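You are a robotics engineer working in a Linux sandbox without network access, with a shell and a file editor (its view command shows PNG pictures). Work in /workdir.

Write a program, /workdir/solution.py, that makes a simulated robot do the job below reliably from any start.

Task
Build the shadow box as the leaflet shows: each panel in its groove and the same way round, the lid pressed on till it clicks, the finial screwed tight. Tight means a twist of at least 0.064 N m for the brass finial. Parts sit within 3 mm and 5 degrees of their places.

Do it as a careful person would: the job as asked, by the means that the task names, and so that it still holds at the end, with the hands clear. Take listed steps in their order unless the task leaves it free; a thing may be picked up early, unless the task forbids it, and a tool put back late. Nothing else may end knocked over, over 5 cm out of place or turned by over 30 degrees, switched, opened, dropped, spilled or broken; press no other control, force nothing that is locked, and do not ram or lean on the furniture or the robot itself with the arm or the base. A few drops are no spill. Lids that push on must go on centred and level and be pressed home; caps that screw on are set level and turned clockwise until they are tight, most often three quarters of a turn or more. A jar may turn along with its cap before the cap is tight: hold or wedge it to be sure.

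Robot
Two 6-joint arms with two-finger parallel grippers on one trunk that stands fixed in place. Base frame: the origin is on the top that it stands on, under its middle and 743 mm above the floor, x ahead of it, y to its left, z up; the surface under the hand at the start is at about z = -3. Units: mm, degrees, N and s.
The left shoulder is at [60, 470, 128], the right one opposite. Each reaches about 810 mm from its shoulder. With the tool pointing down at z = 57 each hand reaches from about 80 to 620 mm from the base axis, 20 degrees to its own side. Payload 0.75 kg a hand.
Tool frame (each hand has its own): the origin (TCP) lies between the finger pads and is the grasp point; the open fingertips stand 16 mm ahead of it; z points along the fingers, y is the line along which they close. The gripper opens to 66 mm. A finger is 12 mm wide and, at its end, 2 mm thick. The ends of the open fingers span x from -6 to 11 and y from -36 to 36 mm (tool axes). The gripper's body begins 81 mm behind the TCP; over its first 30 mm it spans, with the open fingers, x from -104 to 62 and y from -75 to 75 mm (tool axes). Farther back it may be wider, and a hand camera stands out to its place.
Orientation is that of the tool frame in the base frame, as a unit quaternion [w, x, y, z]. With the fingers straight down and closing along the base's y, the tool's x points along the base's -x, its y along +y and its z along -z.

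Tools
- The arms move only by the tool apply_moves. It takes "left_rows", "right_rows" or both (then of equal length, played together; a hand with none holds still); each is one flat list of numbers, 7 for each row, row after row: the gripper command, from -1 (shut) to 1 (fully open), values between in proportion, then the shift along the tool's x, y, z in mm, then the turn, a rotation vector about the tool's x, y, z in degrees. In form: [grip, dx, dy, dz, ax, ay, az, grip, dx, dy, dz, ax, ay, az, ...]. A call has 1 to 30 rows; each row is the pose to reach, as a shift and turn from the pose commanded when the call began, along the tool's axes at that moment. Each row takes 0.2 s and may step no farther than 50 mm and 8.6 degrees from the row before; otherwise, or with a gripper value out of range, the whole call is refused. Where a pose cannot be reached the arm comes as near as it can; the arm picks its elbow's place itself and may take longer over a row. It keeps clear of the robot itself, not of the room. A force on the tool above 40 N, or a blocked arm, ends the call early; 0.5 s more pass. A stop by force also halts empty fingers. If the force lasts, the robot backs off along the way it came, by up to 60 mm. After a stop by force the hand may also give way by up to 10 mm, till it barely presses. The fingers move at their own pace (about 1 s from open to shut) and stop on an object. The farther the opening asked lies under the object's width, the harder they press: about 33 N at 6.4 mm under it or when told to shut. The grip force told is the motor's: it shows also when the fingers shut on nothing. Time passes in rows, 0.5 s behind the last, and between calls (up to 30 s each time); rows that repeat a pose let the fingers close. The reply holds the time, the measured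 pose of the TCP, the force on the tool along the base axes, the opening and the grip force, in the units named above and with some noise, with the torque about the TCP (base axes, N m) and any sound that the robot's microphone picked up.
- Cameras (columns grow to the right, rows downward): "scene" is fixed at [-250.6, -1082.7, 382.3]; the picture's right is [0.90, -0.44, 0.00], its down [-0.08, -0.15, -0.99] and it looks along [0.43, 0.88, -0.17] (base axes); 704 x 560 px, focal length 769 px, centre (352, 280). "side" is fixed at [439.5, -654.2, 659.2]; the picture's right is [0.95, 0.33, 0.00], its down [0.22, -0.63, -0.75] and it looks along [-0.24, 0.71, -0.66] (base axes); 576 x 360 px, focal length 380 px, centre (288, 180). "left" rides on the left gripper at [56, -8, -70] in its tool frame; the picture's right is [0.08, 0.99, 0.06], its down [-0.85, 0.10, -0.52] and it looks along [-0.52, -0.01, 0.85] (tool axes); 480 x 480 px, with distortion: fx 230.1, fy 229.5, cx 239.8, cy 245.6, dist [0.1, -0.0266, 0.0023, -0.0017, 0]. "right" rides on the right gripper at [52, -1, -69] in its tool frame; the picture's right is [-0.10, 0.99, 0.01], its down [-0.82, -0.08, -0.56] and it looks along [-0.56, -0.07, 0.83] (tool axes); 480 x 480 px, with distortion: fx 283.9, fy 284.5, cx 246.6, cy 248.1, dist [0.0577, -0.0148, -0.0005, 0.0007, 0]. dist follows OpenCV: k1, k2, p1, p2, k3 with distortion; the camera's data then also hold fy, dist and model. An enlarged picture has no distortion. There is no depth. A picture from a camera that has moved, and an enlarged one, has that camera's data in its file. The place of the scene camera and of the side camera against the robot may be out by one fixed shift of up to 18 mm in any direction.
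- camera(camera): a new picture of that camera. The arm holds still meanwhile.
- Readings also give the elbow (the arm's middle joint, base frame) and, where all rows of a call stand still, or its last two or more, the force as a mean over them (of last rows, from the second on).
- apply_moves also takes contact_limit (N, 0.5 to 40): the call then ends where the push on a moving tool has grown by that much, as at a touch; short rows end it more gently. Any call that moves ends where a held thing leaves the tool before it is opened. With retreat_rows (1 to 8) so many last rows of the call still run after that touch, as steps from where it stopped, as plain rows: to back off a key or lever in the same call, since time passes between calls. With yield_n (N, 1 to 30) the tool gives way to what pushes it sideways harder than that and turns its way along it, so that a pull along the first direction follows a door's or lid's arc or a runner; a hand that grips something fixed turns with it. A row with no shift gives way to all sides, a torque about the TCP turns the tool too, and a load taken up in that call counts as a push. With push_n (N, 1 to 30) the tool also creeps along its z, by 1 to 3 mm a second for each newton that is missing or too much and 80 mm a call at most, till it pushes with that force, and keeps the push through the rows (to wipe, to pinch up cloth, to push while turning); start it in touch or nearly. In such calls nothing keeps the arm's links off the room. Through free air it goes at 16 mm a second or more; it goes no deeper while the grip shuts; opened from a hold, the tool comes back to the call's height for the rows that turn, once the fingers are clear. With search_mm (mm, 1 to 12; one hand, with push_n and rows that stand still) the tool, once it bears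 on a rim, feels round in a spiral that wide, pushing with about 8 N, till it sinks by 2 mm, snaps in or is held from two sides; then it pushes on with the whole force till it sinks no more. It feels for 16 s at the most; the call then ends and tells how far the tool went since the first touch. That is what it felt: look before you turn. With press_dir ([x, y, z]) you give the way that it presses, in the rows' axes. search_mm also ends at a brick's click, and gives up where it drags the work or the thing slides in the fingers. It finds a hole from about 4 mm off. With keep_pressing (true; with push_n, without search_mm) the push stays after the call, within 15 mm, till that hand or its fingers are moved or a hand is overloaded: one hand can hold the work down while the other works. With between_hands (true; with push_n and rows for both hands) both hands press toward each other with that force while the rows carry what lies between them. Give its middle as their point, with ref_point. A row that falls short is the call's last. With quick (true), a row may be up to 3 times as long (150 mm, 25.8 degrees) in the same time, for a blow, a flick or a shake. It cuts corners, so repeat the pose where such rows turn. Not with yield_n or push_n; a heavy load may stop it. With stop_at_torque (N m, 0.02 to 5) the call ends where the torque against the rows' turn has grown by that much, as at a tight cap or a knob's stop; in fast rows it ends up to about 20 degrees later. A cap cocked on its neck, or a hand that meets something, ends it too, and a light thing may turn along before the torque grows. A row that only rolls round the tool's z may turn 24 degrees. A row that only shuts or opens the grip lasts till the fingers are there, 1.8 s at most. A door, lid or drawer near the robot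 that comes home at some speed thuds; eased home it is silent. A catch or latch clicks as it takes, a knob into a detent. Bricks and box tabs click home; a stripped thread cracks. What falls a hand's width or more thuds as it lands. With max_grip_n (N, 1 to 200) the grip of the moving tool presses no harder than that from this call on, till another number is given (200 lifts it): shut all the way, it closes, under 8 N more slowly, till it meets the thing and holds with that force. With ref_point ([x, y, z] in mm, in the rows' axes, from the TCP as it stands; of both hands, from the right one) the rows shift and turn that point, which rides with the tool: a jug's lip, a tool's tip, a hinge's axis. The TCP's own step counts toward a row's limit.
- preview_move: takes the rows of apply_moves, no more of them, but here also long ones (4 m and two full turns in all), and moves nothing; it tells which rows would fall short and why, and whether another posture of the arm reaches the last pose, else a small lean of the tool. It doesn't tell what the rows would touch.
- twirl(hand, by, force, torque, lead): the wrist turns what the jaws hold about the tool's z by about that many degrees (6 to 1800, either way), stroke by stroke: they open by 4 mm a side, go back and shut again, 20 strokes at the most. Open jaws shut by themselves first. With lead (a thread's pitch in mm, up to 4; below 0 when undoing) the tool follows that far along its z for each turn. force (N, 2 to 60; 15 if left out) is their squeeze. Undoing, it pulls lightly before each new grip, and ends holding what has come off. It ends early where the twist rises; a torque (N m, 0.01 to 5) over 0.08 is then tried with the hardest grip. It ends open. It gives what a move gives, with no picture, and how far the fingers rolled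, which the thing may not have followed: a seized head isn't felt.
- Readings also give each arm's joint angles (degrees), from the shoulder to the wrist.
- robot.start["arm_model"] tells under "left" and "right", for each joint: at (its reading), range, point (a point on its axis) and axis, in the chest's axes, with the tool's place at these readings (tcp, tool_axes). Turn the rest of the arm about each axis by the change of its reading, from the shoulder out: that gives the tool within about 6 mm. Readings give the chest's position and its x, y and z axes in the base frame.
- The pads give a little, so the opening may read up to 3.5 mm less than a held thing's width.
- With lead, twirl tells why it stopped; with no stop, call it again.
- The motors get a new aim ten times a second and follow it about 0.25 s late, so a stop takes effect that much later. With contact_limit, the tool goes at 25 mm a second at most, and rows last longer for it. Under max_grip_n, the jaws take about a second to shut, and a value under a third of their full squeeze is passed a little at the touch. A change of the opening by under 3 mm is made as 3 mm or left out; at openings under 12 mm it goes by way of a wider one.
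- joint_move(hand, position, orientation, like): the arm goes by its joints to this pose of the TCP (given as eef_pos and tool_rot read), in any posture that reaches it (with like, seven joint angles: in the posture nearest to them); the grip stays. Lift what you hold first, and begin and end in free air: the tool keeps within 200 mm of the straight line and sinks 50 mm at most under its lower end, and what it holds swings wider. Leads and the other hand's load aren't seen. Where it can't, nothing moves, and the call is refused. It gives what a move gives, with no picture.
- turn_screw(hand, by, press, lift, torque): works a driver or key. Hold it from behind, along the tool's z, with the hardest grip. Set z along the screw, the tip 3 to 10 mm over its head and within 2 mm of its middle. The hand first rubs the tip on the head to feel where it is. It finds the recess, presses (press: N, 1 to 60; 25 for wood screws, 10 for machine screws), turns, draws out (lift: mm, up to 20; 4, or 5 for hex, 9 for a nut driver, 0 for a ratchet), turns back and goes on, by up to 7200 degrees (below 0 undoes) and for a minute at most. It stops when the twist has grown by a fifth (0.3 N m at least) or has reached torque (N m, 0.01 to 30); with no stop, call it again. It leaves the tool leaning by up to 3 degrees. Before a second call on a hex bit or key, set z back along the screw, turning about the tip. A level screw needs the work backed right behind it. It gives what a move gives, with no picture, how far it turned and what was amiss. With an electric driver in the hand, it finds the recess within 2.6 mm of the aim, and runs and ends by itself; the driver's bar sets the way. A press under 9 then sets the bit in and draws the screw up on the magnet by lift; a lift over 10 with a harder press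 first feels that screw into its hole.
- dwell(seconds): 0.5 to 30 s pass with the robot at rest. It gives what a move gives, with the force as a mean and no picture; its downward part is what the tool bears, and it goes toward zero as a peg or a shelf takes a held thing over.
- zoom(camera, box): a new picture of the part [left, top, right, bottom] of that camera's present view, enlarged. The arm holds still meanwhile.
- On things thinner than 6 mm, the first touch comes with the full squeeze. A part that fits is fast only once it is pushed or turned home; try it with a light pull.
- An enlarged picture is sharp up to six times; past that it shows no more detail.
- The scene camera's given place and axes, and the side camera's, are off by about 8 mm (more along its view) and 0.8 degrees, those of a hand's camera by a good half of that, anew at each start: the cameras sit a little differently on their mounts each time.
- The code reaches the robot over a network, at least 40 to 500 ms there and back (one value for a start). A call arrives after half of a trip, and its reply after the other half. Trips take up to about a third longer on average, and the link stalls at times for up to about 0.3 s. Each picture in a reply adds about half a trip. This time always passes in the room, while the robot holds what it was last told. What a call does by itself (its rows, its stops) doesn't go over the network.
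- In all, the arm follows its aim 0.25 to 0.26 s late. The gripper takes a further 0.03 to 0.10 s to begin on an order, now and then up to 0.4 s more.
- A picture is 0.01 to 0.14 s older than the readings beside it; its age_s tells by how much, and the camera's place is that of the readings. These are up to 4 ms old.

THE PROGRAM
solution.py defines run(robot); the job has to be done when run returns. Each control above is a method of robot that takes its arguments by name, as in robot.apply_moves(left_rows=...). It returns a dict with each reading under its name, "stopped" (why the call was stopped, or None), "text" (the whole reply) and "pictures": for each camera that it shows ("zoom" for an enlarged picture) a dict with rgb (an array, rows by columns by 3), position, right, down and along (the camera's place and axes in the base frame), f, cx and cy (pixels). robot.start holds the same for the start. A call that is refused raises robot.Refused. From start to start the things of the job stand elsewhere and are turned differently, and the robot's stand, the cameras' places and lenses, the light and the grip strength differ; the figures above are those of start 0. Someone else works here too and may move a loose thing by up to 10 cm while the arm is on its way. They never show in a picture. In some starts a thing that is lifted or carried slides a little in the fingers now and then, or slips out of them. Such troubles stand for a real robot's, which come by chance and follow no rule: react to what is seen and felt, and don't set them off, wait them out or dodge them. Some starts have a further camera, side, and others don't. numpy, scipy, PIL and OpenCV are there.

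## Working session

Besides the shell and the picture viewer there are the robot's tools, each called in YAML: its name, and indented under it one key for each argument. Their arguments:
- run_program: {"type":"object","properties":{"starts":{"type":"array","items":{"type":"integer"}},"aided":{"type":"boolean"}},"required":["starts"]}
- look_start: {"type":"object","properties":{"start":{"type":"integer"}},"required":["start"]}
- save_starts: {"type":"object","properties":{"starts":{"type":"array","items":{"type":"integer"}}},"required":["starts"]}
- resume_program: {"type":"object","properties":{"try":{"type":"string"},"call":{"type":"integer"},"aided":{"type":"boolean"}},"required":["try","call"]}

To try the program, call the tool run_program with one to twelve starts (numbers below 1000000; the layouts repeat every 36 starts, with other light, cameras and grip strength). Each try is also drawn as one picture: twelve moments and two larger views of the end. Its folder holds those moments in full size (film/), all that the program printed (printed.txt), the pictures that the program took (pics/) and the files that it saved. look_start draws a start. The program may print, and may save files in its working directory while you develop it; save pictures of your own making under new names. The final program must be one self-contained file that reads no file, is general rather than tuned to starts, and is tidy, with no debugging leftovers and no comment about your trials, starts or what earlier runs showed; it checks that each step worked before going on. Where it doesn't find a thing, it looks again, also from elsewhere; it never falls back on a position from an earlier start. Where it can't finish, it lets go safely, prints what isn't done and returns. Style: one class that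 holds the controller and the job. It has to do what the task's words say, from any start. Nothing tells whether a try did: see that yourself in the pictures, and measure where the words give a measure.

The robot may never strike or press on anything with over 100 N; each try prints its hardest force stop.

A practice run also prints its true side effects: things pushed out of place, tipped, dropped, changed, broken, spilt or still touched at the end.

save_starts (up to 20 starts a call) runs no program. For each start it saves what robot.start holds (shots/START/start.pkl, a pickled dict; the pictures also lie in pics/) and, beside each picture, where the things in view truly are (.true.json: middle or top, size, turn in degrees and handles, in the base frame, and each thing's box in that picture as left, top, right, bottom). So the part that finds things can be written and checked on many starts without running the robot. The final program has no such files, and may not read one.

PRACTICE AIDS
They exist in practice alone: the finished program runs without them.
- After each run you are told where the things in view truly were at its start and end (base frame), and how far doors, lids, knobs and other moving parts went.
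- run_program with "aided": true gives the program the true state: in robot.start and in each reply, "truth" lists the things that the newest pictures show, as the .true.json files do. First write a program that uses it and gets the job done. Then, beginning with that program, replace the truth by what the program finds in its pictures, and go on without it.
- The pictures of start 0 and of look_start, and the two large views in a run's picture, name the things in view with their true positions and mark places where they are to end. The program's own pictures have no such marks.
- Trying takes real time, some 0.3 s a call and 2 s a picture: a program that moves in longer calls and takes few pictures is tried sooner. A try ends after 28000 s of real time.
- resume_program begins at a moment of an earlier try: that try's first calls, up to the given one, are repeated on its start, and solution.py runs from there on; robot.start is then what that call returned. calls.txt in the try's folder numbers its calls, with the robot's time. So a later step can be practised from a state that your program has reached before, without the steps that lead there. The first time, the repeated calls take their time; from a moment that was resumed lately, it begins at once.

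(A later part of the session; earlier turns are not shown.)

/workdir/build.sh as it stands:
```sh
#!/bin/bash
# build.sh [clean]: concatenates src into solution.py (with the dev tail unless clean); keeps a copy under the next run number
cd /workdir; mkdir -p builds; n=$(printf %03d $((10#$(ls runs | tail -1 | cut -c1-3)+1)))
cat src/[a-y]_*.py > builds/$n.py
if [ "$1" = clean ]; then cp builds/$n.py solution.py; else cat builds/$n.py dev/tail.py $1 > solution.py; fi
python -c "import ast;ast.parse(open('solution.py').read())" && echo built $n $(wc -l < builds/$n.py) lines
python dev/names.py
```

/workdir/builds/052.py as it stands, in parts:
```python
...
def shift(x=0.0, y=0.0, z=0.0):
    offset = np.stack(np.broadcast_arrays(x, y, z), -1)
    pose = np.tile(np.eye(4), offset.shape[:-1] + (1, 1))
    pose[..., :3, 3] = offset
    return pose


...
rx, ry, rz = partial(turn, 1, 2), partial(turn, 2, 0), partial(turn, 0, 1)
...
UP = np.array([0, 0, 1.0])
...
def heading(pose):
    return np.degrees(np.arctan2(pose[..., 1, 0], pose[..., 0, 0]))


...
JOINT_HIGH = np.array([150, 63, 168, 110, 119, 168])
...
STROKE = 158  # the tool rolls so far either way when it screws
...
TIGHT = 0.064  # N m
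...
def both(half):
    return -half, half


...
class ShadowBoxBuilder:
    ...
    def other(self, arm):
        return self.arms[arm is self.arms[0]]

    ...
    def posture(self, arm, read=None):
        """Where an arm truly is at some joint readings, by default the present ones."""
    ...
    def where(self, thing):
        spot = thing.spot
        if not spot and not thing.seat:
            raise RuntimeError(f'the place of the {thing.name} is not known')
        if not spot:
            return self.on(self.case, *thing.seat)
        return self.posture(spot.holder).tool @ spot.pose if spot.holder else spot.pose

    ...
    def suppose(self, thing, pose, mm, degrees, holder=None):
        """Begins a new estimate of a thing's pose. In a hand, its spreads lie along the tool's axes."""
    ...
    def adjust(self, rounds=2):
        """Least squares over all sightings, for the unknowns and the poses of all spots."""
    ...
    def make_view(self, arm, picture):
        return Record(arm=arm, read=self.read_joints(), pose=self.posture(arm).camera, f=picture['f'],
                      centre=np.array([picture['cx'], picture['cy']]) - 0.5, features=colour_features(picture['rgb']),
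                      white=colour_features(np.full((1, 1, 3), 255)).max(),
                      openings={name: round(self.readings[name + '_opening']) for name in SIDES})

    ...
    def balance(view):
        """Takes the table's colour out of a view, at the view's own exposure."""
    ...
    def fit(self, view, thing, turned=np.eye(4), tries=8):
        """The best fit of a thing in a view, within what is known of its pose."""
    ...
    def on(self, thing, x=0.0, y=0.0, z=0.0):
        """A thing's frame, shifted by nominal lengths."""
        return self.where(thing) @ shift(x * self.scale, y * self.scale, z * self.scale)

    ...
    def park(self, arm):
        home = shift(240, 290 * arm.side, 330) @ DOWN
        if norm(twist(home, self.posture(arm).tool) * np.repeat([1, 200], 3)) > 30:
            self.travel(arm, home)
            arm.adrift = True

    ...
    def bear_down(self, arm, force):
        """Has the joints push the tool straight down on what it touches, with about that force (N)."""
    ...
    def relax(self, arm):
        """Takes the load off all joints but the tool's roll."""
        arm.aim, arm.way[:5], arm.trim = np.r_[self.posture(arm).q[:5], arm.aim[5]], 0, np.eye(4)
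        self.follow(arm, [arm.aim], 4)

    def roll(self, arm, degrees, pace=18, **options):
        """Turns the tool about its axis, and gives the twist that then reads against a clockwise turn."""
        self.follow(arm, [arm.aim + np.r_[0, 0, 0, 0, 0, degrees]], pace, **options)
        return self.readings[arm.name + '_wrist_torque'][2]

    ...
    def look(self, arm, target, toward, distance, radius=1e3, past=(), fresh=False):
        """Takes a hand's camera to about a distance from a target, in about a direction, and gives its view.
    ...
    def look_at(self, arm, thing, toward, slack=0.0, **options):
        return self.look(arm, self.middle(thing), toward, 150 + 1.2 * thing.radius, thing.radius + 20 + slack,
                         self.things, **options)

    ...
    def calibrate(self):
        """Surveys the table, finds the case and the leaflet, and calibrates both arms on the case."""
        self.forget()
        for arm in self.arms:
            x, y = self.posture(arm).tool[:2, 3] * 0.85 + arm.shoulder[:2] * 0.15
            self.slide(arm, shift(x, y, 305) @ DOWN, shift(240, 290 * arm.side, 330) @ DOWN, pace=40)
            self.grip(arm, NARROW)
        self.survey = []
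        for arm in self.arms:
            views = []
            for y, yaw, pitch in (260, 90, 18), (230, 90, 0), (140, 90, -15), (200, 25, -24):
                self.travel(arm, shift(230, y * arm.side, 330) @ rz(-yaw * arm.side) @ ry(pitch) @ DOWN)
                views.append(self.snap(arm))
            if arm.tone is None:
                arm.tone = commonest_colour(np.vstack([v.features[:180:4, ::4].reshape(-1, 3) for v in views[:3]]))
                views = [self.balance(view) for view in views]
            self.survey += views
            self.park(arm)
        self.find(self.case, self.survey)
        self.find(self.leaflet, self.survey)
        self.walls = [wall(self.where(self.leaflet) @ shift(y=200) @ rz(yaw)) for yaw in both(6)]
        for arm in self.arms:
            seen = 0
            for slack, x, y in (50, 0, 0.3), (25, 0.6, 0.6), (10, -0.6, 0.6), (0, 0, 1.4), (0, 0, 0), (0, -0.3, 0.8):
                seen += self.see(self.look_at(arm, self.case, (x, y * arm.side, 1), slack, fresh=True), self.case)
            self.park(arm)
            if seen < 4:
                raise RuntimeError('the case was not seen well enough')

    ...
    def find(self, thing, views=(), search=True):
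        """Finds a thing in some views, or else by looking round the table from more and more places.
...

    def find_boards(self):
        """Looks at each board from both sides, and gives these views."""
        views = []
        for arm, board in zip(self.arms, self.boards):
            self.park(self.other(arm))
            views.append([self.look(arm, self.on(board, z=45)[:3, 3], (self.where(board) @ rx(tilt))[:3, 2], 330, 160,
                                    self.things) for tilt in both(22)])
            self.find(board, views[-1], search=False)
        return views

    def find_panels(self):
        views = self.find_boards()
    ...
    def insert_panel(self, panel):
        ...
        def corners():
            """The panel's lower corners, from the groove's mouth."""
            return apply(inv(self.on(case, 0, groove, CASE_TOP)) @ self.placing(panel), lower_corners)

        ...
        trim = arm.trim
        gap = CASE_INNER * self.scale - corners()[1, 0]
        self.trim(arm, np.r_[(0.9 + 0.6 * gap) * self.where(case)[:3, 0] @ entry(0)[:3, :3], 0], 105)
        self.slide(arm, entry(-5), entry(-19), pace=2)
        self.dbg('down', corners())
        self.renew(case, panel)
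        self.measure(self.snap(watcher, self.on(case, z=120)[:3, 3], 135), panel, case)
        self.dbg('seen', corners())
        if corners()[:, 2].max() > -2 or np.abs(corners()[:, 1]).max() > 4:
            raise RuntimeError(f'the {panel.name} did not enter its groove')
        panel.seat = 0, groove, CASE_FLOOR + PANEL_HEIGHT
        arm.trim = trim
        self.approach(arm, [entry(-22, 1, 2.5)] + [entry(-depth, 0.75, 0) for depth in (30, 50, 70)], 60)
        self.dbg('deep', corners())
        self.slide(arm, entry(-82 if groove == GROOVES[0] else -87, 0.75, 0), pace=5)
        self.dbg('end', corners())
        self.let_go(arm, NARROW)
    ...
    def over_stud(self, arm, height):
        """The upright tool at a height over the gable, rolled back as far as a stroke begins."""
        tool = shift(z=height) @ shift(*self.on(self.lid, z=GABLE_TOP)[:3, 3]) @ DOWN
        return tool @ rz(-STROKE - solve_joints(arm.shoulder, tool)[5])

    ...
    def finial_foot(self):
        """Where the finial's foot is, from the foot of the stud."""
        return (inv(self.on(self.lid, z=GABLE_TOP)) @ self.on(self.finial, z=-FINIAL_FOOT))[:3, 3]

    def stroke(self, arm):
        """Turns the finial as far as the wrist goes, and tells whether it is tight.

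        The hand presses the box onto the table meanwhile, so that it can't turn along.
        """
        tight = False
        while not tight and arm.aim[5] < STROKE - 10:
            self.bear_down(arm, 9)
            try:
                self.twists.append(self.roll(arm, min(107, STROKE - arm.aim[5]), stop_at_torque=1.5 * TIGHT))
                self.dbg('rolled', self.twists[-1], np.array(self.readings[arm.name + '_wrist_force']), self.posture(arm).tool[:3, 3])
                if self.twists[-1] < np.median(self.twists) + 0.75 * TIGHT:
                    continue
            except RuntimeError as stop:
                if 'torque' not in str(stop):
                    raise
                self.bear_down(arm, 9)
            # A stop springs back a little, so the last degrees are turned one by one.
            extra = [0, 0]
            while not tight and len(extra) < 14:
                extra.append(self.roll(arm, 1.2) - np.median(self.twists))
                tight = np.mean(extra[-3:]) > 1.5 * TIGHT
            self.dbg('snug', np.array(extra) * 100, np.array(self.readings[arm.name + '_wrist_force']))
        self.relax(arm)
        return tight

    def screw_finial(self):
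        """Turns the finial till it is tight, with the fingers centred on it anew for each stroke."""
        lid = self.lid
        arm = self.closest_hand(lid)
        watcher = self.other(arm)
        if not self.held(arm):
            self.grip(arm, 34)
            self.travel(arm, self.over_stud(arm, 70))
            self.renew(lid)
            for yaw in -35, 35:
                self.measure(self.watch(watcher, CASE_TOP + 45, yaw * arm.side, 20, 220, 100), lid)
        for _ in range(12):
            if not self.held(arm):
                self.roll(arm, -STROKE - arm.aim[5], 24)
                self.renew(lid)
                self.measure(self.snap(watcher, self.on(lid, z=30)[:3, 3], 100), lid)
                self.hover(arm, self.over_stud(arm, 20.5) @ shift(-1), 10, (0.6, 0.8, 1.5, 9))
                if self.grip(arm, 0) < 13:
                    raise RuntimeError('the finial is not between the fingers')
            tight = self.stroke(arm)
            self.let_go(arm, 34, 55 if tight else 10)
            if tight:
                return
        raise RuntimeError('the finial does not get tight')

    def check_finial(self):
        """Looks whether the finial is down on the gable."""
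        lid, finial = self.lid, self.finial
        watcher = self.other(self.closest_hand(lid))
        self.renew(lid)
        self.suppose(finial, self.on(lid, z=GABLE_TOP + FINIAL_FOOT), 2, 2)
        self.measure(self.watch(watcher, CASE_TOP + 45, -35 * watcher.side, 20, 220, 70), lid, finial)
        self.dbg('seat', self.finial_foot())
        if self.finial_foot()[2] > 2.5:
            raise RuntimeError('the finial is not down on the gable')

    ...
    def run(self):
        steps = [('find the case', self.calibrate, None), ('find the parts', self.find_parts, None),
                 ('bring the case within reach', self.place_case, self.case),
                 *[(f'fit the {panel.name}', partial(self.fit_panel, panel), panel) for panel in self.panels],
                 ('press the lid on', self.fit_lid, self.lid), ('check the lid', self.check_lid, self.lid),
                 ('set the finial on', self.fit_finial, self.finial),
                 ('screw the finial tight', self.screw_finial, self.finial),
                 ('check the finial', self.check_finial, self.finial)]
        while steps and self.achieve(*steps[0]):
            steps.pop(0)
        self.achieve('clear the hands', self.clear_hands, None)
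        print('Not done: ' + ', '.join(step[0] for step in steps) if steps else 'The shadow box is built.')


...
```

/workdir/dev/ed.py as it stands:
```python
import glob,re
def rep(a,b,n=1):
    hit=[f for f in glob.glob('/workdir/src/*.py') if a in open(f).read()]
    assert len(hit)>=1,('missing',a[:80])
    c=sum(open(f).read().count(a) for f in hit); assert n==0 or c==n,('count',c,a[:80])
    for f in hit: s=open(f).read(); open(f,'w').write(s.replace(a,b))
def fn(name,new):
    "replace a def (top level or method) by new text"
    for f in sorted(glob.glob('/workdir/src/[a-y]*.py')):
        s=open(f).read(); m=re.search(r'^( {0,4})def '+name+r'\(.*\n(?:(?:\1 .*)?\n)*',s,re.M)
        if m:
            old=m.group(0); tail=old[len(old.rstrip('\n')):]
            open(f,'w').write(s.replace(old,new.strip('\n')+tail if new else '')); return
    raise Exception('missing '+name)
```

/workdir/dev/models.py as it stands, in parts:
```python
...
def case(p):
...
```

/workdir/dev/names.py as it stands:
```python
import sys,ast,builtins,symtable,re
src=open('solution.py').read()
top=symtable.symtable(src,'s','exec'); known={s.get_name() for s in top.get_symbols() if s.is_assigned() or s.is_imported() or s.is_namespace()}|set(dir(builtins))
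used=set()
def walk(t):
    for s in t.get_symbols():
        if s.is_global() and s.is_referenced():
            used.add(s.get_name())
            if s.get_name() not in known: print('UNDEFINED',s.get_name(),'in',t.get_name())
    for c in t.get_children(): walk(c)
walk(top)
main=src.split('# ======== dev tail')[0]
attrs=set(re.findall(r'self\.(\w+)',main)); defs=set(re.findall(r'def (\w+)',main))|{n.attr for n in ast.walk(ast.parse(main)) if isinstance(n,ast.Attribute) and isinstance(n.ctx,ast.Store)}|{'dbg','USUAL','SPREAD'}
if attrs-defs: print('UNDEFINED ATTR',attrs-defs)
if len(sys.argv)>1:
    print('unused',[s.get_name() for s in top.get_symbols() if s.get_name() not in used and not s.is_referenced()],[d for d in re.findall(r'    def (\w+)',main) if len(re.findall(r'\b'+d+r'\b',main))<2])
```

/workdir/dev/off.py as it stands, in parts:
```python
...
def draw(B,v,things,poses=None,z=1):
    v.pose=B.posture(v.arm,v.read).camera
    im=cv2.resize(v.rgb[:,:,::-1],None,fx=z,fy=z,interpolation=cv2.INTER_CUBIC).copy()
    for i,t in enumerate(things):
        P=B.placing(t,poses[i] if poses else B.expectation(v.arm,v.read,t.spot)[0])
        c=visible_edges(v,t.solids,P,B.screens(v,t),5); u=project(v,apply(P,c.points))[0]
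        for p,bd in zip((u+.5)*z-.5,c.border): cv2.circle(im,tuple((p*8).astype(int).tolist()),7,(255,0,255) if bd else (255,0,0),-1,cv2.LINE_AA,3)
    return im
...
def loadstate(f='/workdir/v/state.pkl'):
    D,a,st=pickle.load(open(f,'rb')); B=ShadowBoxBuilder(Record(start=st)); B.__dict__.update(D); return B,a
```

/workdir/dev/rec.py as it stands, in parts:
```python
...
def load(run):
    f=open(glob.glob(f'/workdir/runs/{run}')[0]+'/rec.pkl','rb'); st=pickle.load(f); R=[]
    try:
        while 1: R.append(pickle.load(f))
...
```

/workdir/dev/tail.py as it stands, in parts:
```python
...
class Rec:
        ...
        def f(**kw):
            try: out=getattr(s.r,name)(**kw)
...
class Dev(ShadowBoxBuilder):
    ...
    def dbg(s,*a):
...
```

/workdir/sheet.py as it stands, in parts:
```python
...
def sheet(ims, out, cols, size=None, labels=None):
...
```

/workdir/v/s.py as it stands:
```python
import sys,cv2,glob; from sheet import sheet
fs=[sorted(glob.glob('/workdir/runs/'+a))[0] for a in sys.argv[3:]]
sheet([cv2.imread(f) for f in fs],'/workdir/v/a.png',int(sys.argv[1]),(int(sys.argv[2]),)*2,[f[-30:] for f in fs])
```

```bash
cd /workdir && cat > v/e.py <<'EOF'
from ed import *
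fn('stroke','''    def stroke(self, arm):
        """Turns the finial as far as the wrist goes, and tells whether it is tight.

        The hand presses the box onto the table meanwhile, so that it can't turn along.
        """
        tight = False
        while not tight and arm.aim[5] < STROKE - 10:
            self.bear_down(arm, 9)
            try:
                self.twists.append(self.roll(arm, min(107, STROKE - arm.aim[5]), stop_at_torque=1.5 * TIGHT))
                self.dbg('rolled', self.twists[-1], np.array(self.readings[arm.name + '_wrist_force']), self.posture(arm).tool[:3, 3])
                if self.twists[-1] < np.median(self.twists) + 0.75 * TIGHT:
                    continue
            except RuntimeError as stop:
                if 'torque' not in str(stop):
                    raise
                self.bear_down(arm, 9)
            tight = self.tighten(arm)
        self.relax(arm)
        return tight

    def tighten(self, arm):
        """Turns on in small steps while the finial resists. Tells whether it came to a hard stop or kept resisting."""
        extra = []
        while arm.aim[5] < JOINT_HIGH[5] - 3:
            extra.append(self.roll(arm, 2.5) - np.median(self.twists))
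            if len(extra) >= 3 and (len(extra) >= 14 or not 0.7 * TIGHT < np.mean(extra[-3:]) < 2.8 * TIGHT):
                self.dbg('snug', np.array([0, 0] + extra) * 100, np.array(self.readings[arm.name + '_wrist_force']))
                return np.mean(extra[-3:]) > 1.5 * TIGHT
        return False
''')
rep("""            if tight:
                return
""","""            if tight:
                return self.check_finial()
""")
rep("self.over_stud(arm, 20.5)","self.over_stud(arm, 22)")
rep("""self.screw_finial, self.finial),
                 ('check the finial', self.check_finial, self.finial)]""","""self.screw_finial, self.finial)]""")
rep("if self.finial_foot()[2] > 2.5:","if self.finial_foot()[2] > 1 + self.attempt / 4:")
EOF
./py v/e.py; ./build.sh; ./lg 049_start221 "> calibrate" 400 "approach|> clear|> recover|leaflet" | grep -nE "MISS|FAIL|> " | cut -c1-100 | head -70
```

```text
built 054 2040 lines
2:[0] > calibrate
3:[32] > find case
12:[57] MISS 57 l case 0.43 433 [0 0 0 0 0 0.]
13:[60] MISS 60 l case 0.50 500 [0 0 0 0 0 0.]
15:[67] MISS 67 l case 0.47 728 [0 0 0 0 0 0.]
16:[71] MISS 71 l case 0.56 657 [0 0 0 0 0 0.]
18:[77] FAIL calibrate the case was not seen well enough
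19:[77] > calibrate
20:[107] > find case
26:[107] MISS 83 l case 0.57 59 [0 0 0 0 0 0.]
28:[107] MISS 100 r case 0.58 48 [0 0 0 0 0 0.]
29:[112] MISS 112 l case 0.43 405 [0 0 0 0 0 0.]
30:[117] MISS 117 l case 0.55 575 [0 0 0 0 0 0.]
33:[131] MISS 131 l case 0.57 657 [0 0 0 0 0 0.]
35:[135] FAIL calibrate the case was not seen well enough
36:[135] > calibrate
37:[165] > find case
46:[170] MISS 170 l case 0.48 400 [0 0 0 0 0 0.]
47:[175] MISS 175 l case 0.55 610 [0 0 0 0 0 0.]
50:[186] MISS 186 l case 0.48 641 [0 0 0 0 0 0.]
52:[191] FAIL calibrate the case was not seen well enough
53:[191] > calibrate
54:[221] > find case
75:[278] > find_parts
76:[278] > find lid
83:[278] MISS 206 l lid 0.00 0 [0 0 0 0 0 0.]
84:[278] MISS 220 r lid 0.00 0 [0 0 0 0 0 0.]
85:[278] > find left board
92:[278] MISS 203 l left board 0.00 0 [0 0 0 0 0 0.]
93:[278] MISS 211 r left board 0.00 0 [0 0 0 0 0 0.]
94:[278] > find right board
102:[278] MISS 203 l right board 0.48 44 [0 0 0 0 0 0.]
103:[278] > find_panels
104:[285] > find left board
107:[294] > find right board
110:[294] MISS 290 r sky panel 0.18 183 [0 0 0 0 0 0.]
111:[294] MISS 294 r sky panel 0.20 162 [0 0 0 0 0 0.]
112:[294] FAIL find_panels the sky panel does not show in a slot
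113:[294] FAIL find_parts the sky panel does not show in a slot
114:[295] > find_parts
115:[295] > find lid
122:[295] MISS 206 l lid 0.00 0 [0 0 0 0 0 0.]
123:[295] MISS 220 r lid 0.00 0 [0 0 0 0 0 0.]
124:[295] > find left board
131:[295] MISS 203 l left board 0.00 0 [0 0 0 0 0 0.]
132:[295] MISS 211 r left board 0.00 0 [0 0 0 0 0 0.]
133:[295] > find right board
142:[295] > find_panels
143:[302] > find left board
146:[310] > find right board
149:[310] MISS 307 r sky panel 0.22 196 [0 0 0 0 0 0.]
150:[310] MISS 310 r sky panel 0.12 171 [0 0 0 0 0 0.]
151:[310] FAIL find_panels the sky panel does not show in a slot
152:[310] FAIL find_parts the sky panel does not show in a slot
153:[311] > find_parts
154:[311] > find lid
161:[311] MISS 206 l lid 0.00 0 [0 0 0 0 0 0.]
162:[311] MISS 220 r lid 0.00 0 [0 0 0 0 0 0.]
163:[311] > find left board
170:[311] MISS 203 l left board 0.00 0 [0 0 0 0 0 0.]
171:[311] MISS 211 r left board 0.00 0 [0 0 0 0 0 0.]
172:[311] > find right board
181:[311] > find_panels
182:[318] > find left board
185:[328] > find right board
187:[328] MISS 328 r right board 0.42 224 [0 0 0 0 0 0.]
188:[328] MISS 324 r sky panel 0.20 163 [0 0 0 0 0 0.]
189:[328] MISS 328 r sky panel 0.27 200 [0 0 0 0 0 0.]
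200:[328] > find finial
203:[337] > place_case
```

```bash
cd /workdir && ./py v/s.py 4 380 '049_start221/o057_case_x.jpg' '049_start221/o067_case_x.jpg' '049_start221/o290_sky_x.jpg' '049_start221/o328_right_x.jpg'; cat src/c_vision.py; sed -n 1,18p src/b_shapes.py
```

```text
# ---------------------------------------------------------------------------------------- pictures


def colour_features(rgb):
    """Lightness, warmth and magenta, all logarithmic."""
    red, green, blue = cv2.split(np.log(cv2.GaussianBlur(rgb.astype(np.float32), (0, 0), 0.8) + 12))
    return cv2.merge([(red + green + blue) / 3, red - blue, (red + blue) / 2 - green])


def commonest_colour(features):
    colour = np.median(features, 0)
    for radius in 0.2, 0.1, 0.05:
        distance = norm((features - colour) * [0.2, 1, 1], axis=1)
        colour = np.median(features[distance <= max(radius, distance.min())], 0)
    return colour


def likeness(features, paint):
    warmth, fall, magenta, spread, lightness, latitude = np.moveaxis(PAINTS[paint], -1, 0)
    light, warm, pink = np.moveaxis(features, -1, 0)
    hue = ((warm + fall * light - warmth) ** 2 + 2 * (pink - magenta) ** 2) / spread ** 2
    return np.exp(-0.5 * (hue + ((light - lightness) / latitude) ** 2))


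def shrink(view, factor):
    features = cv2.resize(view.features, None, fx=1 / factor, fy=1 / factor, interpolation=cv2.INTER_AREA)
    return Record(**{**vars(view), 'features': features, 'f': view.f / factor, 'centre': (view.centre + 0.5) / factor - 0.5})


def project(view, points):
    """Pixels and depths of points."""
    local = (points - view.pose[:3, 3]) @ view.pose[:3, :3]
    return local[..., :2] / np.maximum(local[..., 2:], 1) * view.f + view.centre, local[..., 2]


def pick_out(view, image, points):
    """What an image of a view holds at rows of points."""
    return cv2.remap(image, project(view, points)[0].astype(np.float32), None, cv2.INTER_LINEAR)


def sight_lines(view, pixels):
    return np.c_[(pixels - view.centre) / view.f, np.ones(len(pixels))] @ view.pose[:3, :3].T


def cast(view, pixels, bodies):
    """Depth, paint and upward slope of the first face of bodies (solids, placing) at each pixel."""
    depth, paint, upward = np.full(len(pixels), 1e4), np.full(len(pixels), -1), np.zeros(len(pixels))
    columns, rows = pixels.T.copy()
    for solids, placing in bodies:
        back = inv(placing)
        eye, lines = apply(back, view.pose[:3, 3]), sight_lines(view, pixels) @ back[:3, :3].T
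        for part in solids:
            corners = project(view, apply(placing, part.corners))[0]
            (left, top), (right, bottom) = corners.min(0), corners.max(0)
            near = np.flatnonzero((columns > left) & (columns < right) & (rows > top) & (rows < bottom))
            if len(near):
                rate = part.planes[:, :3] @ lines[near].T + 1e-12
                reach = -(part.planes[:, :3] @ eye + part.planes[:, 3])[:, None] / rate
                entries = np.where(rate < 0, reach, 0)
                entry = entries.max(0)
                hit = (entry < np.where(rate > 0, reach, 1e4).min(0)) & (entry < depth[near])
                depth[near[hit]], paint[near[hit]] = entry[hit], part.paint
                upward[near[hit]] = (part.planes[:, :3] @ placing[2, :3])[entries[:, hit].argmax(0)]
    return depth, paint, upward


def lay_out(view, placing, points, tangents):
    """Pixels, picture normals and depths of edge points."""
    pixels, depth = project(view, apply(placing, points))
    along = project(view, apply(placing, points + 0.1 * tangents))[0] - pixels + 1e-12
    return pixels, unit(along[:, ::-1] * [-1, 1]), depth


def visible_edges(view, solids, placing, others=(), spacing=4):
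    """Points on a body's edges that should show: borders of a paint, and creases lit from above."""
    edges = np.vstack([part.edges for part in solids])
    ends, depth = project(view, apply(placing, edges))
    counts = np.minimum(norm(ends[:, 0] - ends[:, 1], axis=1) / spacing + 0.7, 300).astype(int) * (depth.min(1) > 15)
    edge = np.repeat(np.arange(len(edges)), counts)
    share = (np.arange(len(edge)) - (np.cumsum(counts) - counts)[edge] + 0.5) / counts[edge]
    run = edges[edge, 1] - edges[edge, 0]
    points, tangents = edges[edge, 0] + share[:, None] * run, unit(run)
    pixels, normals, depth = lay_out(view, placing, points, tangents)
    keep = np.flatnonzero(((pixels > 3) & (pixels < len(view.features) - 4)).all(1))

    def beside(bodies, *offsets):
        found = cast(view, np.vstack([pixels[keep] + offset * normals[keep] for offset in offsets]), bodies)
        return [values.reshape(len(offsets), -1) for values in found]

    if others:
        keep = keep[beside(others, -3, 0, 3)[0].min(0) > depth[keep] - 4]
    first, paint, upward = beside([(solids, placing)], -1.5, 1.5, -0.05, 0.05)
    border = (paint[0] != paint[1]) & (paint[2] != paint[3])
    crease = (paint[0] == paint[1]) & (paint[0] != BRASS) & ((upward[1] - upward[0]) * (upward[3] - upward[2]) > 0.2)
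    inward = np.sign(np.where(border, paint[1] - paint[0], upward[1] - upward[0]))
    shows = (border | crease) & (first[2:].min(0) > depth[keep] - 1)
    return Record(points=points[keep[shows]], tangents=tangents[keep[shows]] * inward[shows, None],
                  border=border[shows], paint=paint[:2].max(0)[shows])


def match_edges(view, edges, pixels, normals, spread):
    """For each edge point, the offset to the likeliest edge in the picture and that edge's merit."""
    reach = int(2.5 * spread) + 2
    across = pixels[:, None] + np.arange(-reach - 2, reach + 3)[:, None] * normals[:, None]
    along = (normals[:, ::-1] * [1, -1])[:, None]
    profile = sum(cv2.remap(view.features, (across + step * along).astype(np.float32), None, cv2.INTER_LINEAR,
                            borderMode=cv2.BORDER_REPLICATE) for step in (-2, 0, 2)) / 3
    slope, alike = (profile[:, 3:-1] - profile[:, 1:-3]) / 2, likeness(profile, edges.paint[:, None])
    burnt = profile[:, 4:, 0] > view.white - 0.04
    border, inside, outside = edges.border[:, None], np.maximum(alike[:, 4:], 0.7 * burnt), alike[:, :-4]
    contrast = np.where(border, np.sqrt(slope ** 2 @ [1, 2.25, 2.25]), np.maximum(slope[..., 0], 0))
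    merit = contrast / (contrast + 0.03) * (contrast > 0.01)
    merit *= np.where(border, (0.15 + 0.85 * inside) * (1 - 0.75 * outside), 0.1 + 0.5 * inside)
    contrast *= np.exp(profile[:, 2:-2, 0])
    before, here, after = contrast[:, :-2], contrast[:, 1:-1], contrast[:, 2:]
    offset = np.arange(1 - reach, reach) + np.clip(
        0.5 * (before - after) / np.minimum(before - 2 * here + after, -1e-9), -0.5, 0.5)
    merit = np.where((here >= before) & (here > after), merit[:, 1:-1], 0)
    best = np.arange(len(merit)), (merit ** 2 * np.exp(-0.5 * (offset / spread) ** 2)).argmax(1)
    return offset[best], merit[best]


def fit_edges(view, solids, size, pose, expected, covariance, others, spreads):
    """Moves a body's pose till its edges lie on those in the picture, narrowing the search by spreads (px)."""
    prior = inv(covariance)
    for count, spread in enumerate(spreads):
        placing = pose * [size, size, size, 1]
        if count % 4 == 0:
            edges = visible_edges(view, solids, placing, others)
        if len(edges.points) < 12:
            return Record(pose=pose, share=0.0, support=0.0, count=0)
        pixels, normals, depth = lay_out(view, placing, edges.points, edges.tangents)
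        offset, merit = match_edges(view, edges, pixels, normals, spread)
        merit = merit * (edges.border | (spread < 4.5))
        gain = np.c_[normals * view.f, (normals * (view.centre - pixels)).sum(1)] / depth[:, None] @ view.pose[:3, :3].T
        jacobian = np.c_[gain, np.cross(edges.points @ placing[:3, :3].T, gain)]
        pull, step = prior @ twist(expected, pose), np.zeros(6)
        for _ in range(4):
            weight = merit / (spread * (1 + ((offset - jacobian @ step) / (0.8 * spread)) ** 2)) ** 2
            information = jacobian.T @ (jacobian * weight[:, None])
            step = np.linalg.solve(information + prior, jacobian.T @ (weight * offset) + pull)
        pose, offset = nudge(pose, step), offset - jacobian @ step
    scatter = inv(information + np.diag([1e-4] * 3 + [1e-1] * 3))
    hits = np.minimum(merit / 0.25, 1) * (np.abs(offset) < 1.2)
    return Record(pose=pose, scatter=scatter, rest=scatter @ jacobian.T @ (weight * offset),
                  share=hits.mean(), support=(hits - 0.3).sum(), count=len(hits))


def paint_maps(view, solids):
    return {paint: cv2.GaussianBlur(likeness(view.features, paint), (0, 0), 2) for paint in {s.paint for s in solids}}


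def best_shift(view, maps, solids, placing, reach, others=()):
    """The vote for, and the size of, the picture shift that best puts a body's borders on those of its paints."""
    edges = visible_edges(view, solids, placing, others, spacing=8)
    pixels, normals, _ = lay_out(view, placing, edges.points, edges.tangents)
    steps = np.arange(-reach, reach + 1, 2 + reach // 30)
    votes = np.zeros((len(steps), len(steps)))
    for paint, side in itertools.product(maps, (1, -1)):
        probes = (pixels + 4 * side * normals + 0.5)[edges.border & (edges.paint == paint)].astype(int)
        columns, rows = np.clip(probes.T[..., None] + steps, 0, len(view.features) - 1)
        votes += side * maps[paint][rows[:, None], columns[..., None]].sum(0)
    return votes.max(), steps[list(np.unravel_index(votes.argmax(), votes.shape))]


# ---------------------------------------------------------------------------------------- shapes

# Colours against the table's: warmth, its fall with lightness, magenta, their spread; lightness, its spread.
PAINTS = np.array([
    [0.13, 0.0, 0.0, 0.09, 0.2, 0.3],
    [0.41, 0.25, -0.045, 0.15, 0.0, 1.5],
    [0.66, 0.2, 0.0, 0.18, 0.0, 1.5],
    [0.95, 0.0, 0.44, 0.35, 0.0, 9.0],
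    [1.12, 0.0, -0.27, 0.32, 0.0, 9.0],
    [0.1, 0.0, 0.0, 0.3, -1.3, 0.45],
    [-0.48, 0.0, 0.08, 0.25, -0.9, 0.7],
    [0.19, 0.25, -0.02, 0.16, 0.0, 0.7],
    [0.05, 0.0, -0.3, 0.2, -0.8, 0.7],
    [0.6, 0.15, 0.02, 0.24, -0.8, 0.45],
    [0.0, 0.0, -0.02, 0.15, 0.1, 0.45],
    [0.5, 0.0, -0.1, 0.4, 0.0, 0.6]])
PAPER, WOOD, OAK, RED, BRASS, BLACK, NAVY, WHITE, GREEN, BROWN, FROST, YELLOW = range(len(PAINTS))
```

View /workdir/v/a.png

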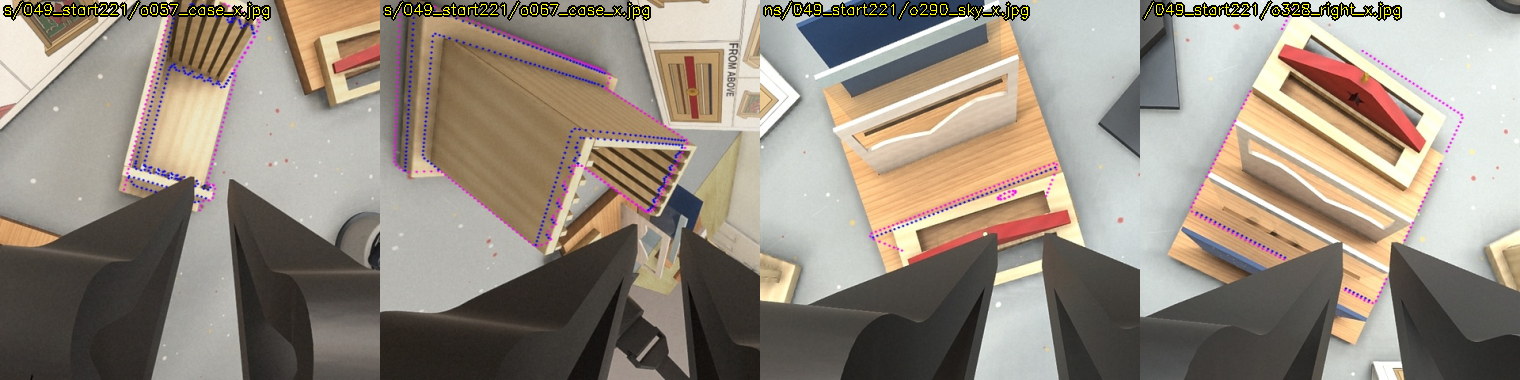

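```bash
cd /workdir && cat v/t.py | head -20; cat > v/b.py <<'EOF'
from off import *
import rec
run='049_start221'
B,_=loadstate(f'/workdir/runs/{run}/state337.pkl'); st,R=rec.load(run)
def viewat(n):
    k=n-1
    while R[k][0]=='zoom': k-=1
    B.readings=R[k][2]; p=dict(R[n-1][2]['pictures']['zoom']); p['rgb']=cv2.imdecode(p['rgb'],1)
    v=B.balance(B.make_view(B.arms[R[n-1][1]['camera']=='right'],p)); v.rgb=p['rgb']; return v
for p in B.panels: p.spot=None
V=[viewat(n) for n in (290,294,307,310)]; b=B.boards[1]; print(B.where(b)[:3,3],heading(B.where(b)))
for dy in range(-40,41,10):
    B.suppose(b,shift(262,-242)@rz(-120)@shift(y=dy),3,2); F=[B.fit(v,b,tries=3) for v in V]
    print(dy,[(round(f.share,2),f.count,round(f.support)) for f in F])
B.suppose(b,shift(262,-242)@rz(-120),3,2)
sheet([draw(B,v,[b]) for v in V[:2]],'/workdir/v/a.png',2,(480,480),['a','b'])
EOF
./py v/b.py | sed 's/np.float64//g'
```

```text
from off import *
import rec
def viewat(B,R,n):
    nm,k,o=R[n-1]; B.readings=[r[2] for r in R[:n] if r[0]!='zoom'][-1]; p=dict(o['pictures']['zoom']); p['rgb']=cv2.imdecode(p['rgb'],1)
    v=B.balance(B.make_view(B.arms[k['camera']=='right'],p)); v.rgb=p['rgb']; return v
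if __name__=='__main__':
  for r,st,n in (144,134,128),(148,132,127):
    B,_=loadstate(f'runs/040_start{r}/state{st}.pkl'); R=rec.load(f'040_start{r}')[1]; v=viewat(B,R,n); P=B.where(B.case)
    for i in range(3):
        B.suppose(B.case,P@shift(*np.random.normal(size=2)*2),5,4); f=B.fit(v,B.case); print(r,round(f.share,2),twist(f.pose,P)[:3])
[ 221.81 -220.58   -2.67] 59.5249926140676
-40 [((0.84), 175, 89), ((0.69), 147, 56), ((0.97), 160, 103), ((0.6), 207, 60)]
-30 [((0.88), 173, 94), ((0.82), 127, 65), ((0.92), 171, 100), ((0.78), 160, 76)]
-20 [((0.88), 173, 94), ((0.76), 130, 58), ((0.91), 172, 100), ((0.73), 105, 44)]
-10 [((0.75), 205, 86), ((0.85), 106, 57), ((0.77), 201, 86), ((0.96), 131, 75)]
0 [((0.74), 205, 84), ((0.94), 120, 75), ((0.79), 198, 92), ((0.96), 131, 86)]
10 [((0.95), 184, 115), ((0.75), 118, 52), ((0.89), 201, 113), ((0.96), 130, 73)]
20 [((0.95), 185, 106), ((0.64), 159, 53), ((0.9), 201, 112), ((0.6), 152, 44)]
30 [((0.57), 238, 61), ((0.68), 145, 54), ((0.53), 253, 55), ((0.63), 141, 45)]
40 [((0.6), 206, 58), ((0.73), 112, 47), ((0.59), 207, 57), ((0.74), 101, 43)]
```

View /workdir/v/a.png

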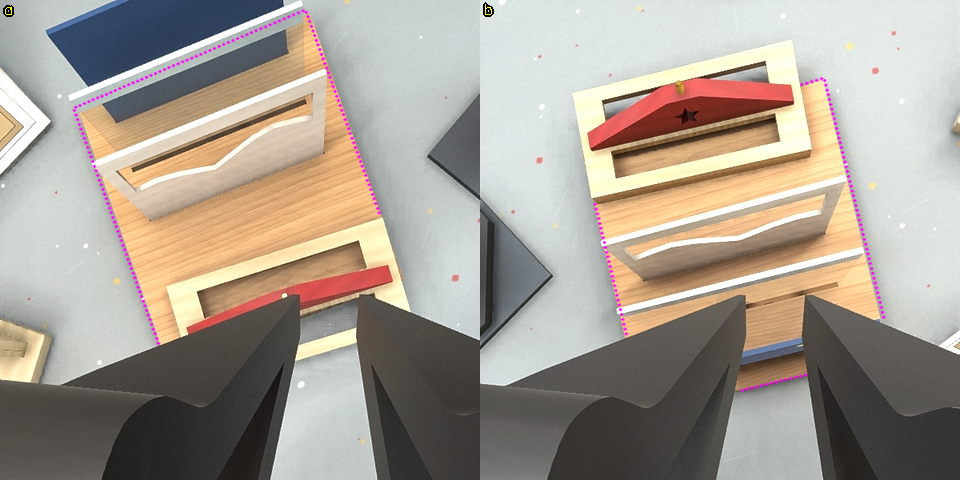

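```bash
cd /workdir && cat > v/e.py <<'EOF'
from ed import *
fn('find_boards','''    def find_boards(self):
        """Looks at each board from four sides, and gives the views that face its panels."""
        facing = []
        for arm, board in zip(self.arms, self.boards):
            self.park(self.other(arm))
            sides = self.where(board) @ rz(np.arange(0, 360, 90) + 12 * (self.attempt % 3)) @ rx(22)
            views = [self.look(arm, self.on(board, z=45)[:3, 3], side, 330, 160, self.things) for side in sides[:, :3, 2]]
            self.find(board, views, search=False)
            facing.append(sorted(views, key=lambda view: abs((inv(self.where(board)) @ view.pose)[1, 3]))[2:])
        return facing
''')
rep("""        for arm in self.arms:
            seen = 0
""","""        # Which way the case faces shows only from its broad sides.
        for arm, across in zip(self.arms, sorted(np.outer(both(0.8), self.where(self.case)[:3, 1]), key=lambda a: -a[1])):
            self.survey.append(self.look_at(arm, self.case, UP + across, 50))
            self.park(arm)
        self.sightings = [sighting for sighting in self.sightings if sighting.spot is not self.case.spot]
        self.adjust()
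        self.find(self.case, self.survey)
        for arm in self.arms:
            seen = 0
""")
EOF
./py v/e.py; ./build.sh; ./lg 049_start222 "> fit_finial" 34 "> clear|> recover|FAIL (pick|stand)|see .* case" | cut -c1-140;  ./lg 049_start220 "> place_case" 16 "> clear|> recover|FAIL (pick|stand)" | cut -c1-140; ./lg 049_start216 "fit_panel stag" 22 "> clear|> recover|FAIL (pick|stand)" | cut -c1-140
```

```text
built 054 2048 lines
== 049_start222
[430] > fit_finial
[430] > stand_finial
[432] plan 116.41 114 0 0 0.00 0.00
[433] plan 244.36 90 270 20 0.00 97.36
[434] place [350 405 7.7] 3.72
[434] > pick left finial
[439] see 439 l finial 0.83 139 [0.2 0.3 0 -0.1 0.1 0.1] m 0.11
[444] approach [0.4 -0.4 0.3 -0.1] [0.5 -0.4 -0.3 -0.2] [0.7 0 -0.7 -0.2] [-0.4 0.1 0.3 0.2]
[445] grip 0.00
[445] FAIL fit_finial the finial is not between the fingers
[455] > find finial
[471] see 468 l finial 0.92 110 [-0.2 0 -0.2 0 0 -0.2] m 0.00
[471] see 471 l finial 0.83 107 [1 -0.2 1.3 -0.5 -0.4 0.2] m 1.12
[472] > fit_finial
[472] > stand_finial
[473] plan 370.79 108 180 10 0.00 247.49
[474] plan 1952.42 90 270 20 2.50 1765.94
[475] FAIL fit_finial there is no hold on the finial
[479] > find finial
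[496] see 493 l finial 0.98 105 [0 -0.1 -0.2 -0.6 -0.7 -0.] m 0.40
[496] see 496 l finial 0.80 105 [-0.6 0.6 3.2 -1.4 -0.3 -0.4] m 0.87
[497] > fit_finial
[497] > stand_finial
[498] plan 391.92 108 180 10 2.50 226.24
[499] plan 1921.56 90 270 20 2.50 1732.33
[500] place [275 380 7.7] 26.91
[500] > pick left finial
[505] see 505 l finial 0.99 111 [-0.2 0.1 -0.4 0 0 -0.5] m 0.64
[510] approach [0 0 0.2 0.3] [-0.1 -0.4 -0.3 0.1] [-0.4 0.1 0.3 -0.2] [-0.3 -0.2 2.1 -0.3]
[511] grip 17.10
[515] approach [-0.1 0.3 0.2 0.2] [0.2 0.1 -0.6 0.1]
[518] > find finial
[534] see 531 l finial 0.98 107 [0.1 -3.2 2.4 0.8 -1.1 0.3] m 0.12
[534] see 534 l finial 0.68 111 [-0.2 1 2.5 -0.4 0.4 -0.3] m 0.42
== 049_start220
[109] > place_case
[111] > pick left case
[116] see 116 l case 0.90 510 [0.4 -0.9 0.3 0 0 0.1] m 5.30
[121] approach [-0.2 3.5 2.7 -0.4] [0 1.4 2.1 -0.3] [-0.2 0.7 1.2 -0.2] [-0.3 0.5 1.8 -0.2]
[122] grip 0.00
[122] FAIL place_case the case is not between the fingers
[132] MISS 132 l case 0.11 567 [0 0 0 0 0 0.]
[132] > find case
[143] see 137 r case 0.87 310 [0 0.1 0 0 0 -0.] m 1.38
[143] see 143 r case 0.96 230 [0.7 0.2 0.1 0 0 0.1] m 3.00
[143] see 140 r case 0.76 284 [0.2 0 0 0 0 0.] m 0.50
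[144] > place_case
[144] > pick left case
[149] see 149 l case 0.89 492 [-0.1 -1.3 0.2 0 0 0.1] m 5.91
[154] approach [0.2 2.4 3 -0.3] [-1.3 0.9 1.4 -0.2] [-1 0.9 1.1 -0.2] [1.5 -0.8 0.9 0.]
[155] grip 3.20
== 049_start216
[304] > fit_panel stag panel
[304] > take_panel stag panel
[307] hold right 1.01 [0 0 -10.] 0.00 0 24
[312] see 312 r stag panel 0.90 146 [-1.5 -0.6 0.1 0 0.2 -0.1] m 0.07
[317] approach [-0.6 0.7 0.5 0.2] [-0.6 -0.4 0.3 0.1] [-0.7 -0.6 0 0.1] [0.3 0.5 0.5 0.]
[318] grip 1.60
[325] facing 178.69 214.30
[325] see 325 l stag panel 0.73 503 [0.1 0.2 -0.3 0.1 -0.1 -0.2] m 0.95
[325] see 325 l case 0.98 184 [0.1 0.2 0 0 0 0.1] m 0.60
[330] see 330 l stag panel 0.78 454 [-0.2 0.1 -0.2 0 -0.1 0.1] m 1.98
[330] see 330 l case 0.98 188 [-0.2 0.1 0 0 0 -0.1] m 0.84
[332] hover [-2.3 -1.1 -2.1 0.5] [-0.5 0 0.1 0.3]
[333] in [-66.9 0 9 66.1 0.8 -3.8]
[334] down [-66.9 1.1 -1.7 66.2 0.7 -13.7]
[336] see 336 l stag panel 0.73 541 [-0.2 0.1 -0.2 0.1 -0.2 0.] m 0.42
[336] see 336 l case 0.97 282 [-0.3 0.2 0 0 0 -0.] m 0.35
[336] seen [-67.3 1 -1.7 65.7 0.8 -14.1]
[336] FAIL fit_panel the stag panel did not enter its groove
[346] see 346 l case 0.98 459 [-0.2 -0.4 0.1 0 0 -0.] m 2.54
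[347] > fit_panel stag panel
[347] > examine stag panel
[359] see 354 l stag panel 0.70 431 [-0.3 0.5 0 -0.3 -0.1 -0.1] m 0.04
```

```bash
cd /workdir && cat > v/e.py <<'EOF'
from ed import *
rep("corners()[:, 2].max() > -2 or","corners()[:, 2].max() > -1.3 or")
EOF
./py v/e.py; ./lg 046_start185 "> fit_panel" 45 "> clear|> recover|FAIL (pick|stand|take|drag)|  see|> find" | cut -c1-150 | head -30; grep -n "located" runs/042_start168/log.txt | head -3; sed -n 1,160p src/a_geometry.py | grep -A22 "^def arm_balls"; grep -A12 "^def case_shape" src/b_shapes.py; cat dev/x_drops.py
```

```text
== 046_start185
[146] > fit_panel sky panel
[146] > take_panel sky panel
[148] hold right 0.43 [0 0 -10.] 0.00 0 24
[153] see 153 r sky panel 1.00 96 [0.2 -0.6 0 0 0 0.1] m 0.01
[158] approach [-0.1 1.7 0.9 0.] [-1.1 -0.3 0.6 0.1] [-0.8 0 0.4 0.1] [-0.4 0.1 -0.8 0.1]
[159] grip 2.10
[163] DROP sky panel [240 -94.1 191.2] 0.00
[163] FAIL fit_panel dev drop
[172] see 172 r case 0.98 374 [0.9 -0.1 0.1 0 0 0.1] m 3.06
[180] see 177 l left board 1.00 240 [-0.4 -0.4 -0.1 0 0 -0.1] m 1.52
[180] see 180 l left board 1.00 213 [0.2 0.3 -0.1 0 0 0.] m 3.01
[189] see 185 r right board 0.82 160 [-0.2 0.2 -0.1 0 0 -0.] m 3.14
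[189] see 189 r right board 0.68 139 [-0.1 -0.1 -0.1 0 0 -0.] m 2.48
[189] MISS 185 r hills panel 0.31 324 [0 0 0 0 0 0.]
[189] MISS 189 r hills panel 0.24 339 [0 0 0 0 0 0.]
[189] see 177 l village panel 0.90 372 [-0.8 0 -0.1 -0.1 -0.1 -0.1] m 0.02
[189] see 180 l village panel 0.91 386 [0.2 0 -0.3 0.1 -0.1 0.1] m 0.78
[189] see 177 l forest panel 0.88 382 [-0.6 0 0 -0.1 -0.1 -0.3] m 0.05
[189] see 180 l forest panel 0.97 313 [0.3 0.1 -0.3 0.1 0 0.1] m 0.24
[189] see 177 l stag panel 0.87 298 [-1 -0.2 0.1 0 -0.6 -0.1] m 0.24
[189] see 180 l stag panel 0.95 271 [0.1 0 -0.1 0 0.1 0.] m 0.24
[189] MISS 185 r clear pane 0.40 198 [0 0 0 0 0 0.]
[189] MISS 189 r clear pane 0.32 199 [0 0 0 0 0 0.]
[209] see 209 r sky panel 0.97 293 [0.6 0 0 0.2 0 0.2] m 0.00
[209] see 201 r sky panel 0.95 260 [-0.4 0 0 -0.1 -0.2 -0.1] m 0.64
[209] see 205 r sky panel 0.90 243 [0 -0.2 0.3 -0.1 0 0.] m 1.15
[209] located [340.9 -109.4 6.5] 83.20 true [341.0, -108.0, 6.0] 83
[210] > fit_panel sky panel
[210] > take_panel sky panel
123:[186 t447] located [ 352.6 -114.9   -0.4] 89.89 true [352.0, -114.0, -1.0] 90
157:[224 t542] located [ 352.3 -114.5   -0.4] 89.58 true [352.0, -114.0, -1.0] 90
191:[262 t639] located [ 352.9 -114.9   -0.4] 89.79 true [352.0, -114.0, -1.0] 90
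def arm_balls(frames, opening, tips=True):
    """Balls (middles, radii) that cover an arm, with or without its fingertips. Those of the hand come last."""
    hand = [(0, 0, -150, 38), (0, 0, -100, 35), (48, 0, -88, 30), (-78, 0, -110, 36), (-40, 0, -130, 35)]
    for side in 1, -1:
        hand += [(0, 50 * side, -100, 30)]
        hand += [(x, side * (opening / 2 + y), z, r) for x, y, z, r in
                 [(0, 18, -50, 24)] + [(0, 11, -20, 14), (2, 5, 0, 8), (2, 2, 11, 5)] * tips]
    groups = ((1, [(0, 0, 220, 32), (0, 0, 295, 30)]), (2, [(0, 0, z, 38) for z in range(0, 301, 60)]), (5, hand))
    return (np.concatenate([apply(frames[link], np.array(balls)[:, :3]) for link, balls in groups], -2),
            np.array([ball[3] for _, balls in groups for ball in balls]))


def case_shape():
    """Origin under its middle, the back wall at +y. The ribs come last."""
    walls = (CASE_FLOOR, CASE_TOP)
    parts = [box(both(88), both(45.9), (0, CASE_FLOOR)), box(both(CASE_INNER), (31.5, CASE_DEPTH), walls)]
    parts += [box((side * CASE_INNER, side * CASE_OUTER), both(CASE_DEPTH), walls) for side in (1, -1)]
    for side, middle in itertools.product((1, -1), range(-33, 34, 11)):
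        outline = [(np.clip(middle + y, -CASE_DEPTH, 32), z)
                   for half, z in ((3.63, CASE_FLOOR), (3.63, CASE_TOP - 6.4), (1.63, CASE_TOP)) for y in both(half)]
        parts.append(prism(outline + [(-CASE_DEPTH, CASE_TOP)] * (middle == -33), 0, (side * 65.7, side * CASE_INNER)))
    return [solid(part, WOOD) for part in parts]


def panel_shape(paint, sill, *figures):

# ======== dev: lets panels fall at random moments
DROPS={}
_send=ShadowBoxBuilder.send
def dropping(s,arm,poses,**o):
    t=s.held(arm)
    if t is None or t.name not in DROPS or arm.opening: return _send(s,arm,poses,**o)
    k=DROPS[t.name]
    if k>=len(poses):
        DROPS[t.name]-=len(poses); return _send(s,arm,poses,**o)
    del DROPS[t.name]
    batch=poses[np.minimum(np.arange(k+2),len(poses)-1)]; 
    if len(batch)>28: _send(s,arm,batch[:-20]); batch=batch[-20:]
    steps=inv(arm.command)@batch; g=np.full(len(batch),-1.); g[-2:]=-.7
    rows=np.c_[g,steps[:,:3,3],Rotation.from_matrix(steps[:,:3,:3]).as_rotvec(degrees=True)]
    s.robot.apply_moves(**{arm.name+'_rows':rows.ravel().tolist()}); arm.command=batch[-1]
    s.readings=s.robot.apply_moves(**{arm.name+'_rows':[-1.,0,0,0,0,0,0]*2}); s.at_rest=False
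    q=solve_joints(arm.shoulder,arm.command); arm.aim=2*q-s.order(arm,q); arm.trim=np.eye(4)
    s.dbg('DROP',t.name,s.middle(t),s.readings[arm.name+'_opening'])
    if s.readings[arm.name+'_opening']>.5: raise RuntimeError('dev: caught again')
    raise RuntimeError('dev drop')
def plan_drops(robot):
    g=np.random.default_rng(int(abs(sum(robot.start['left_wrist_force'])*1000+robot.start['left_eef_pos'][0]*10)))
    for n in PANELS: DROPS[n]=int(g.integers(6,13) if g.random()<.4 else g.integers(13,42))
Dev.send=dropping
def run(robot):
    s=Dev(Rec(robot)); s.log=open('log.txt','w'); s.truth={}; plan_drops(robot)
    import builtins; pr=builtins.print
    globals()['print']=lambda *a,**k: None if not k and 'dev drop' in str(a) else pr(*a,**k)
    s.run()
```

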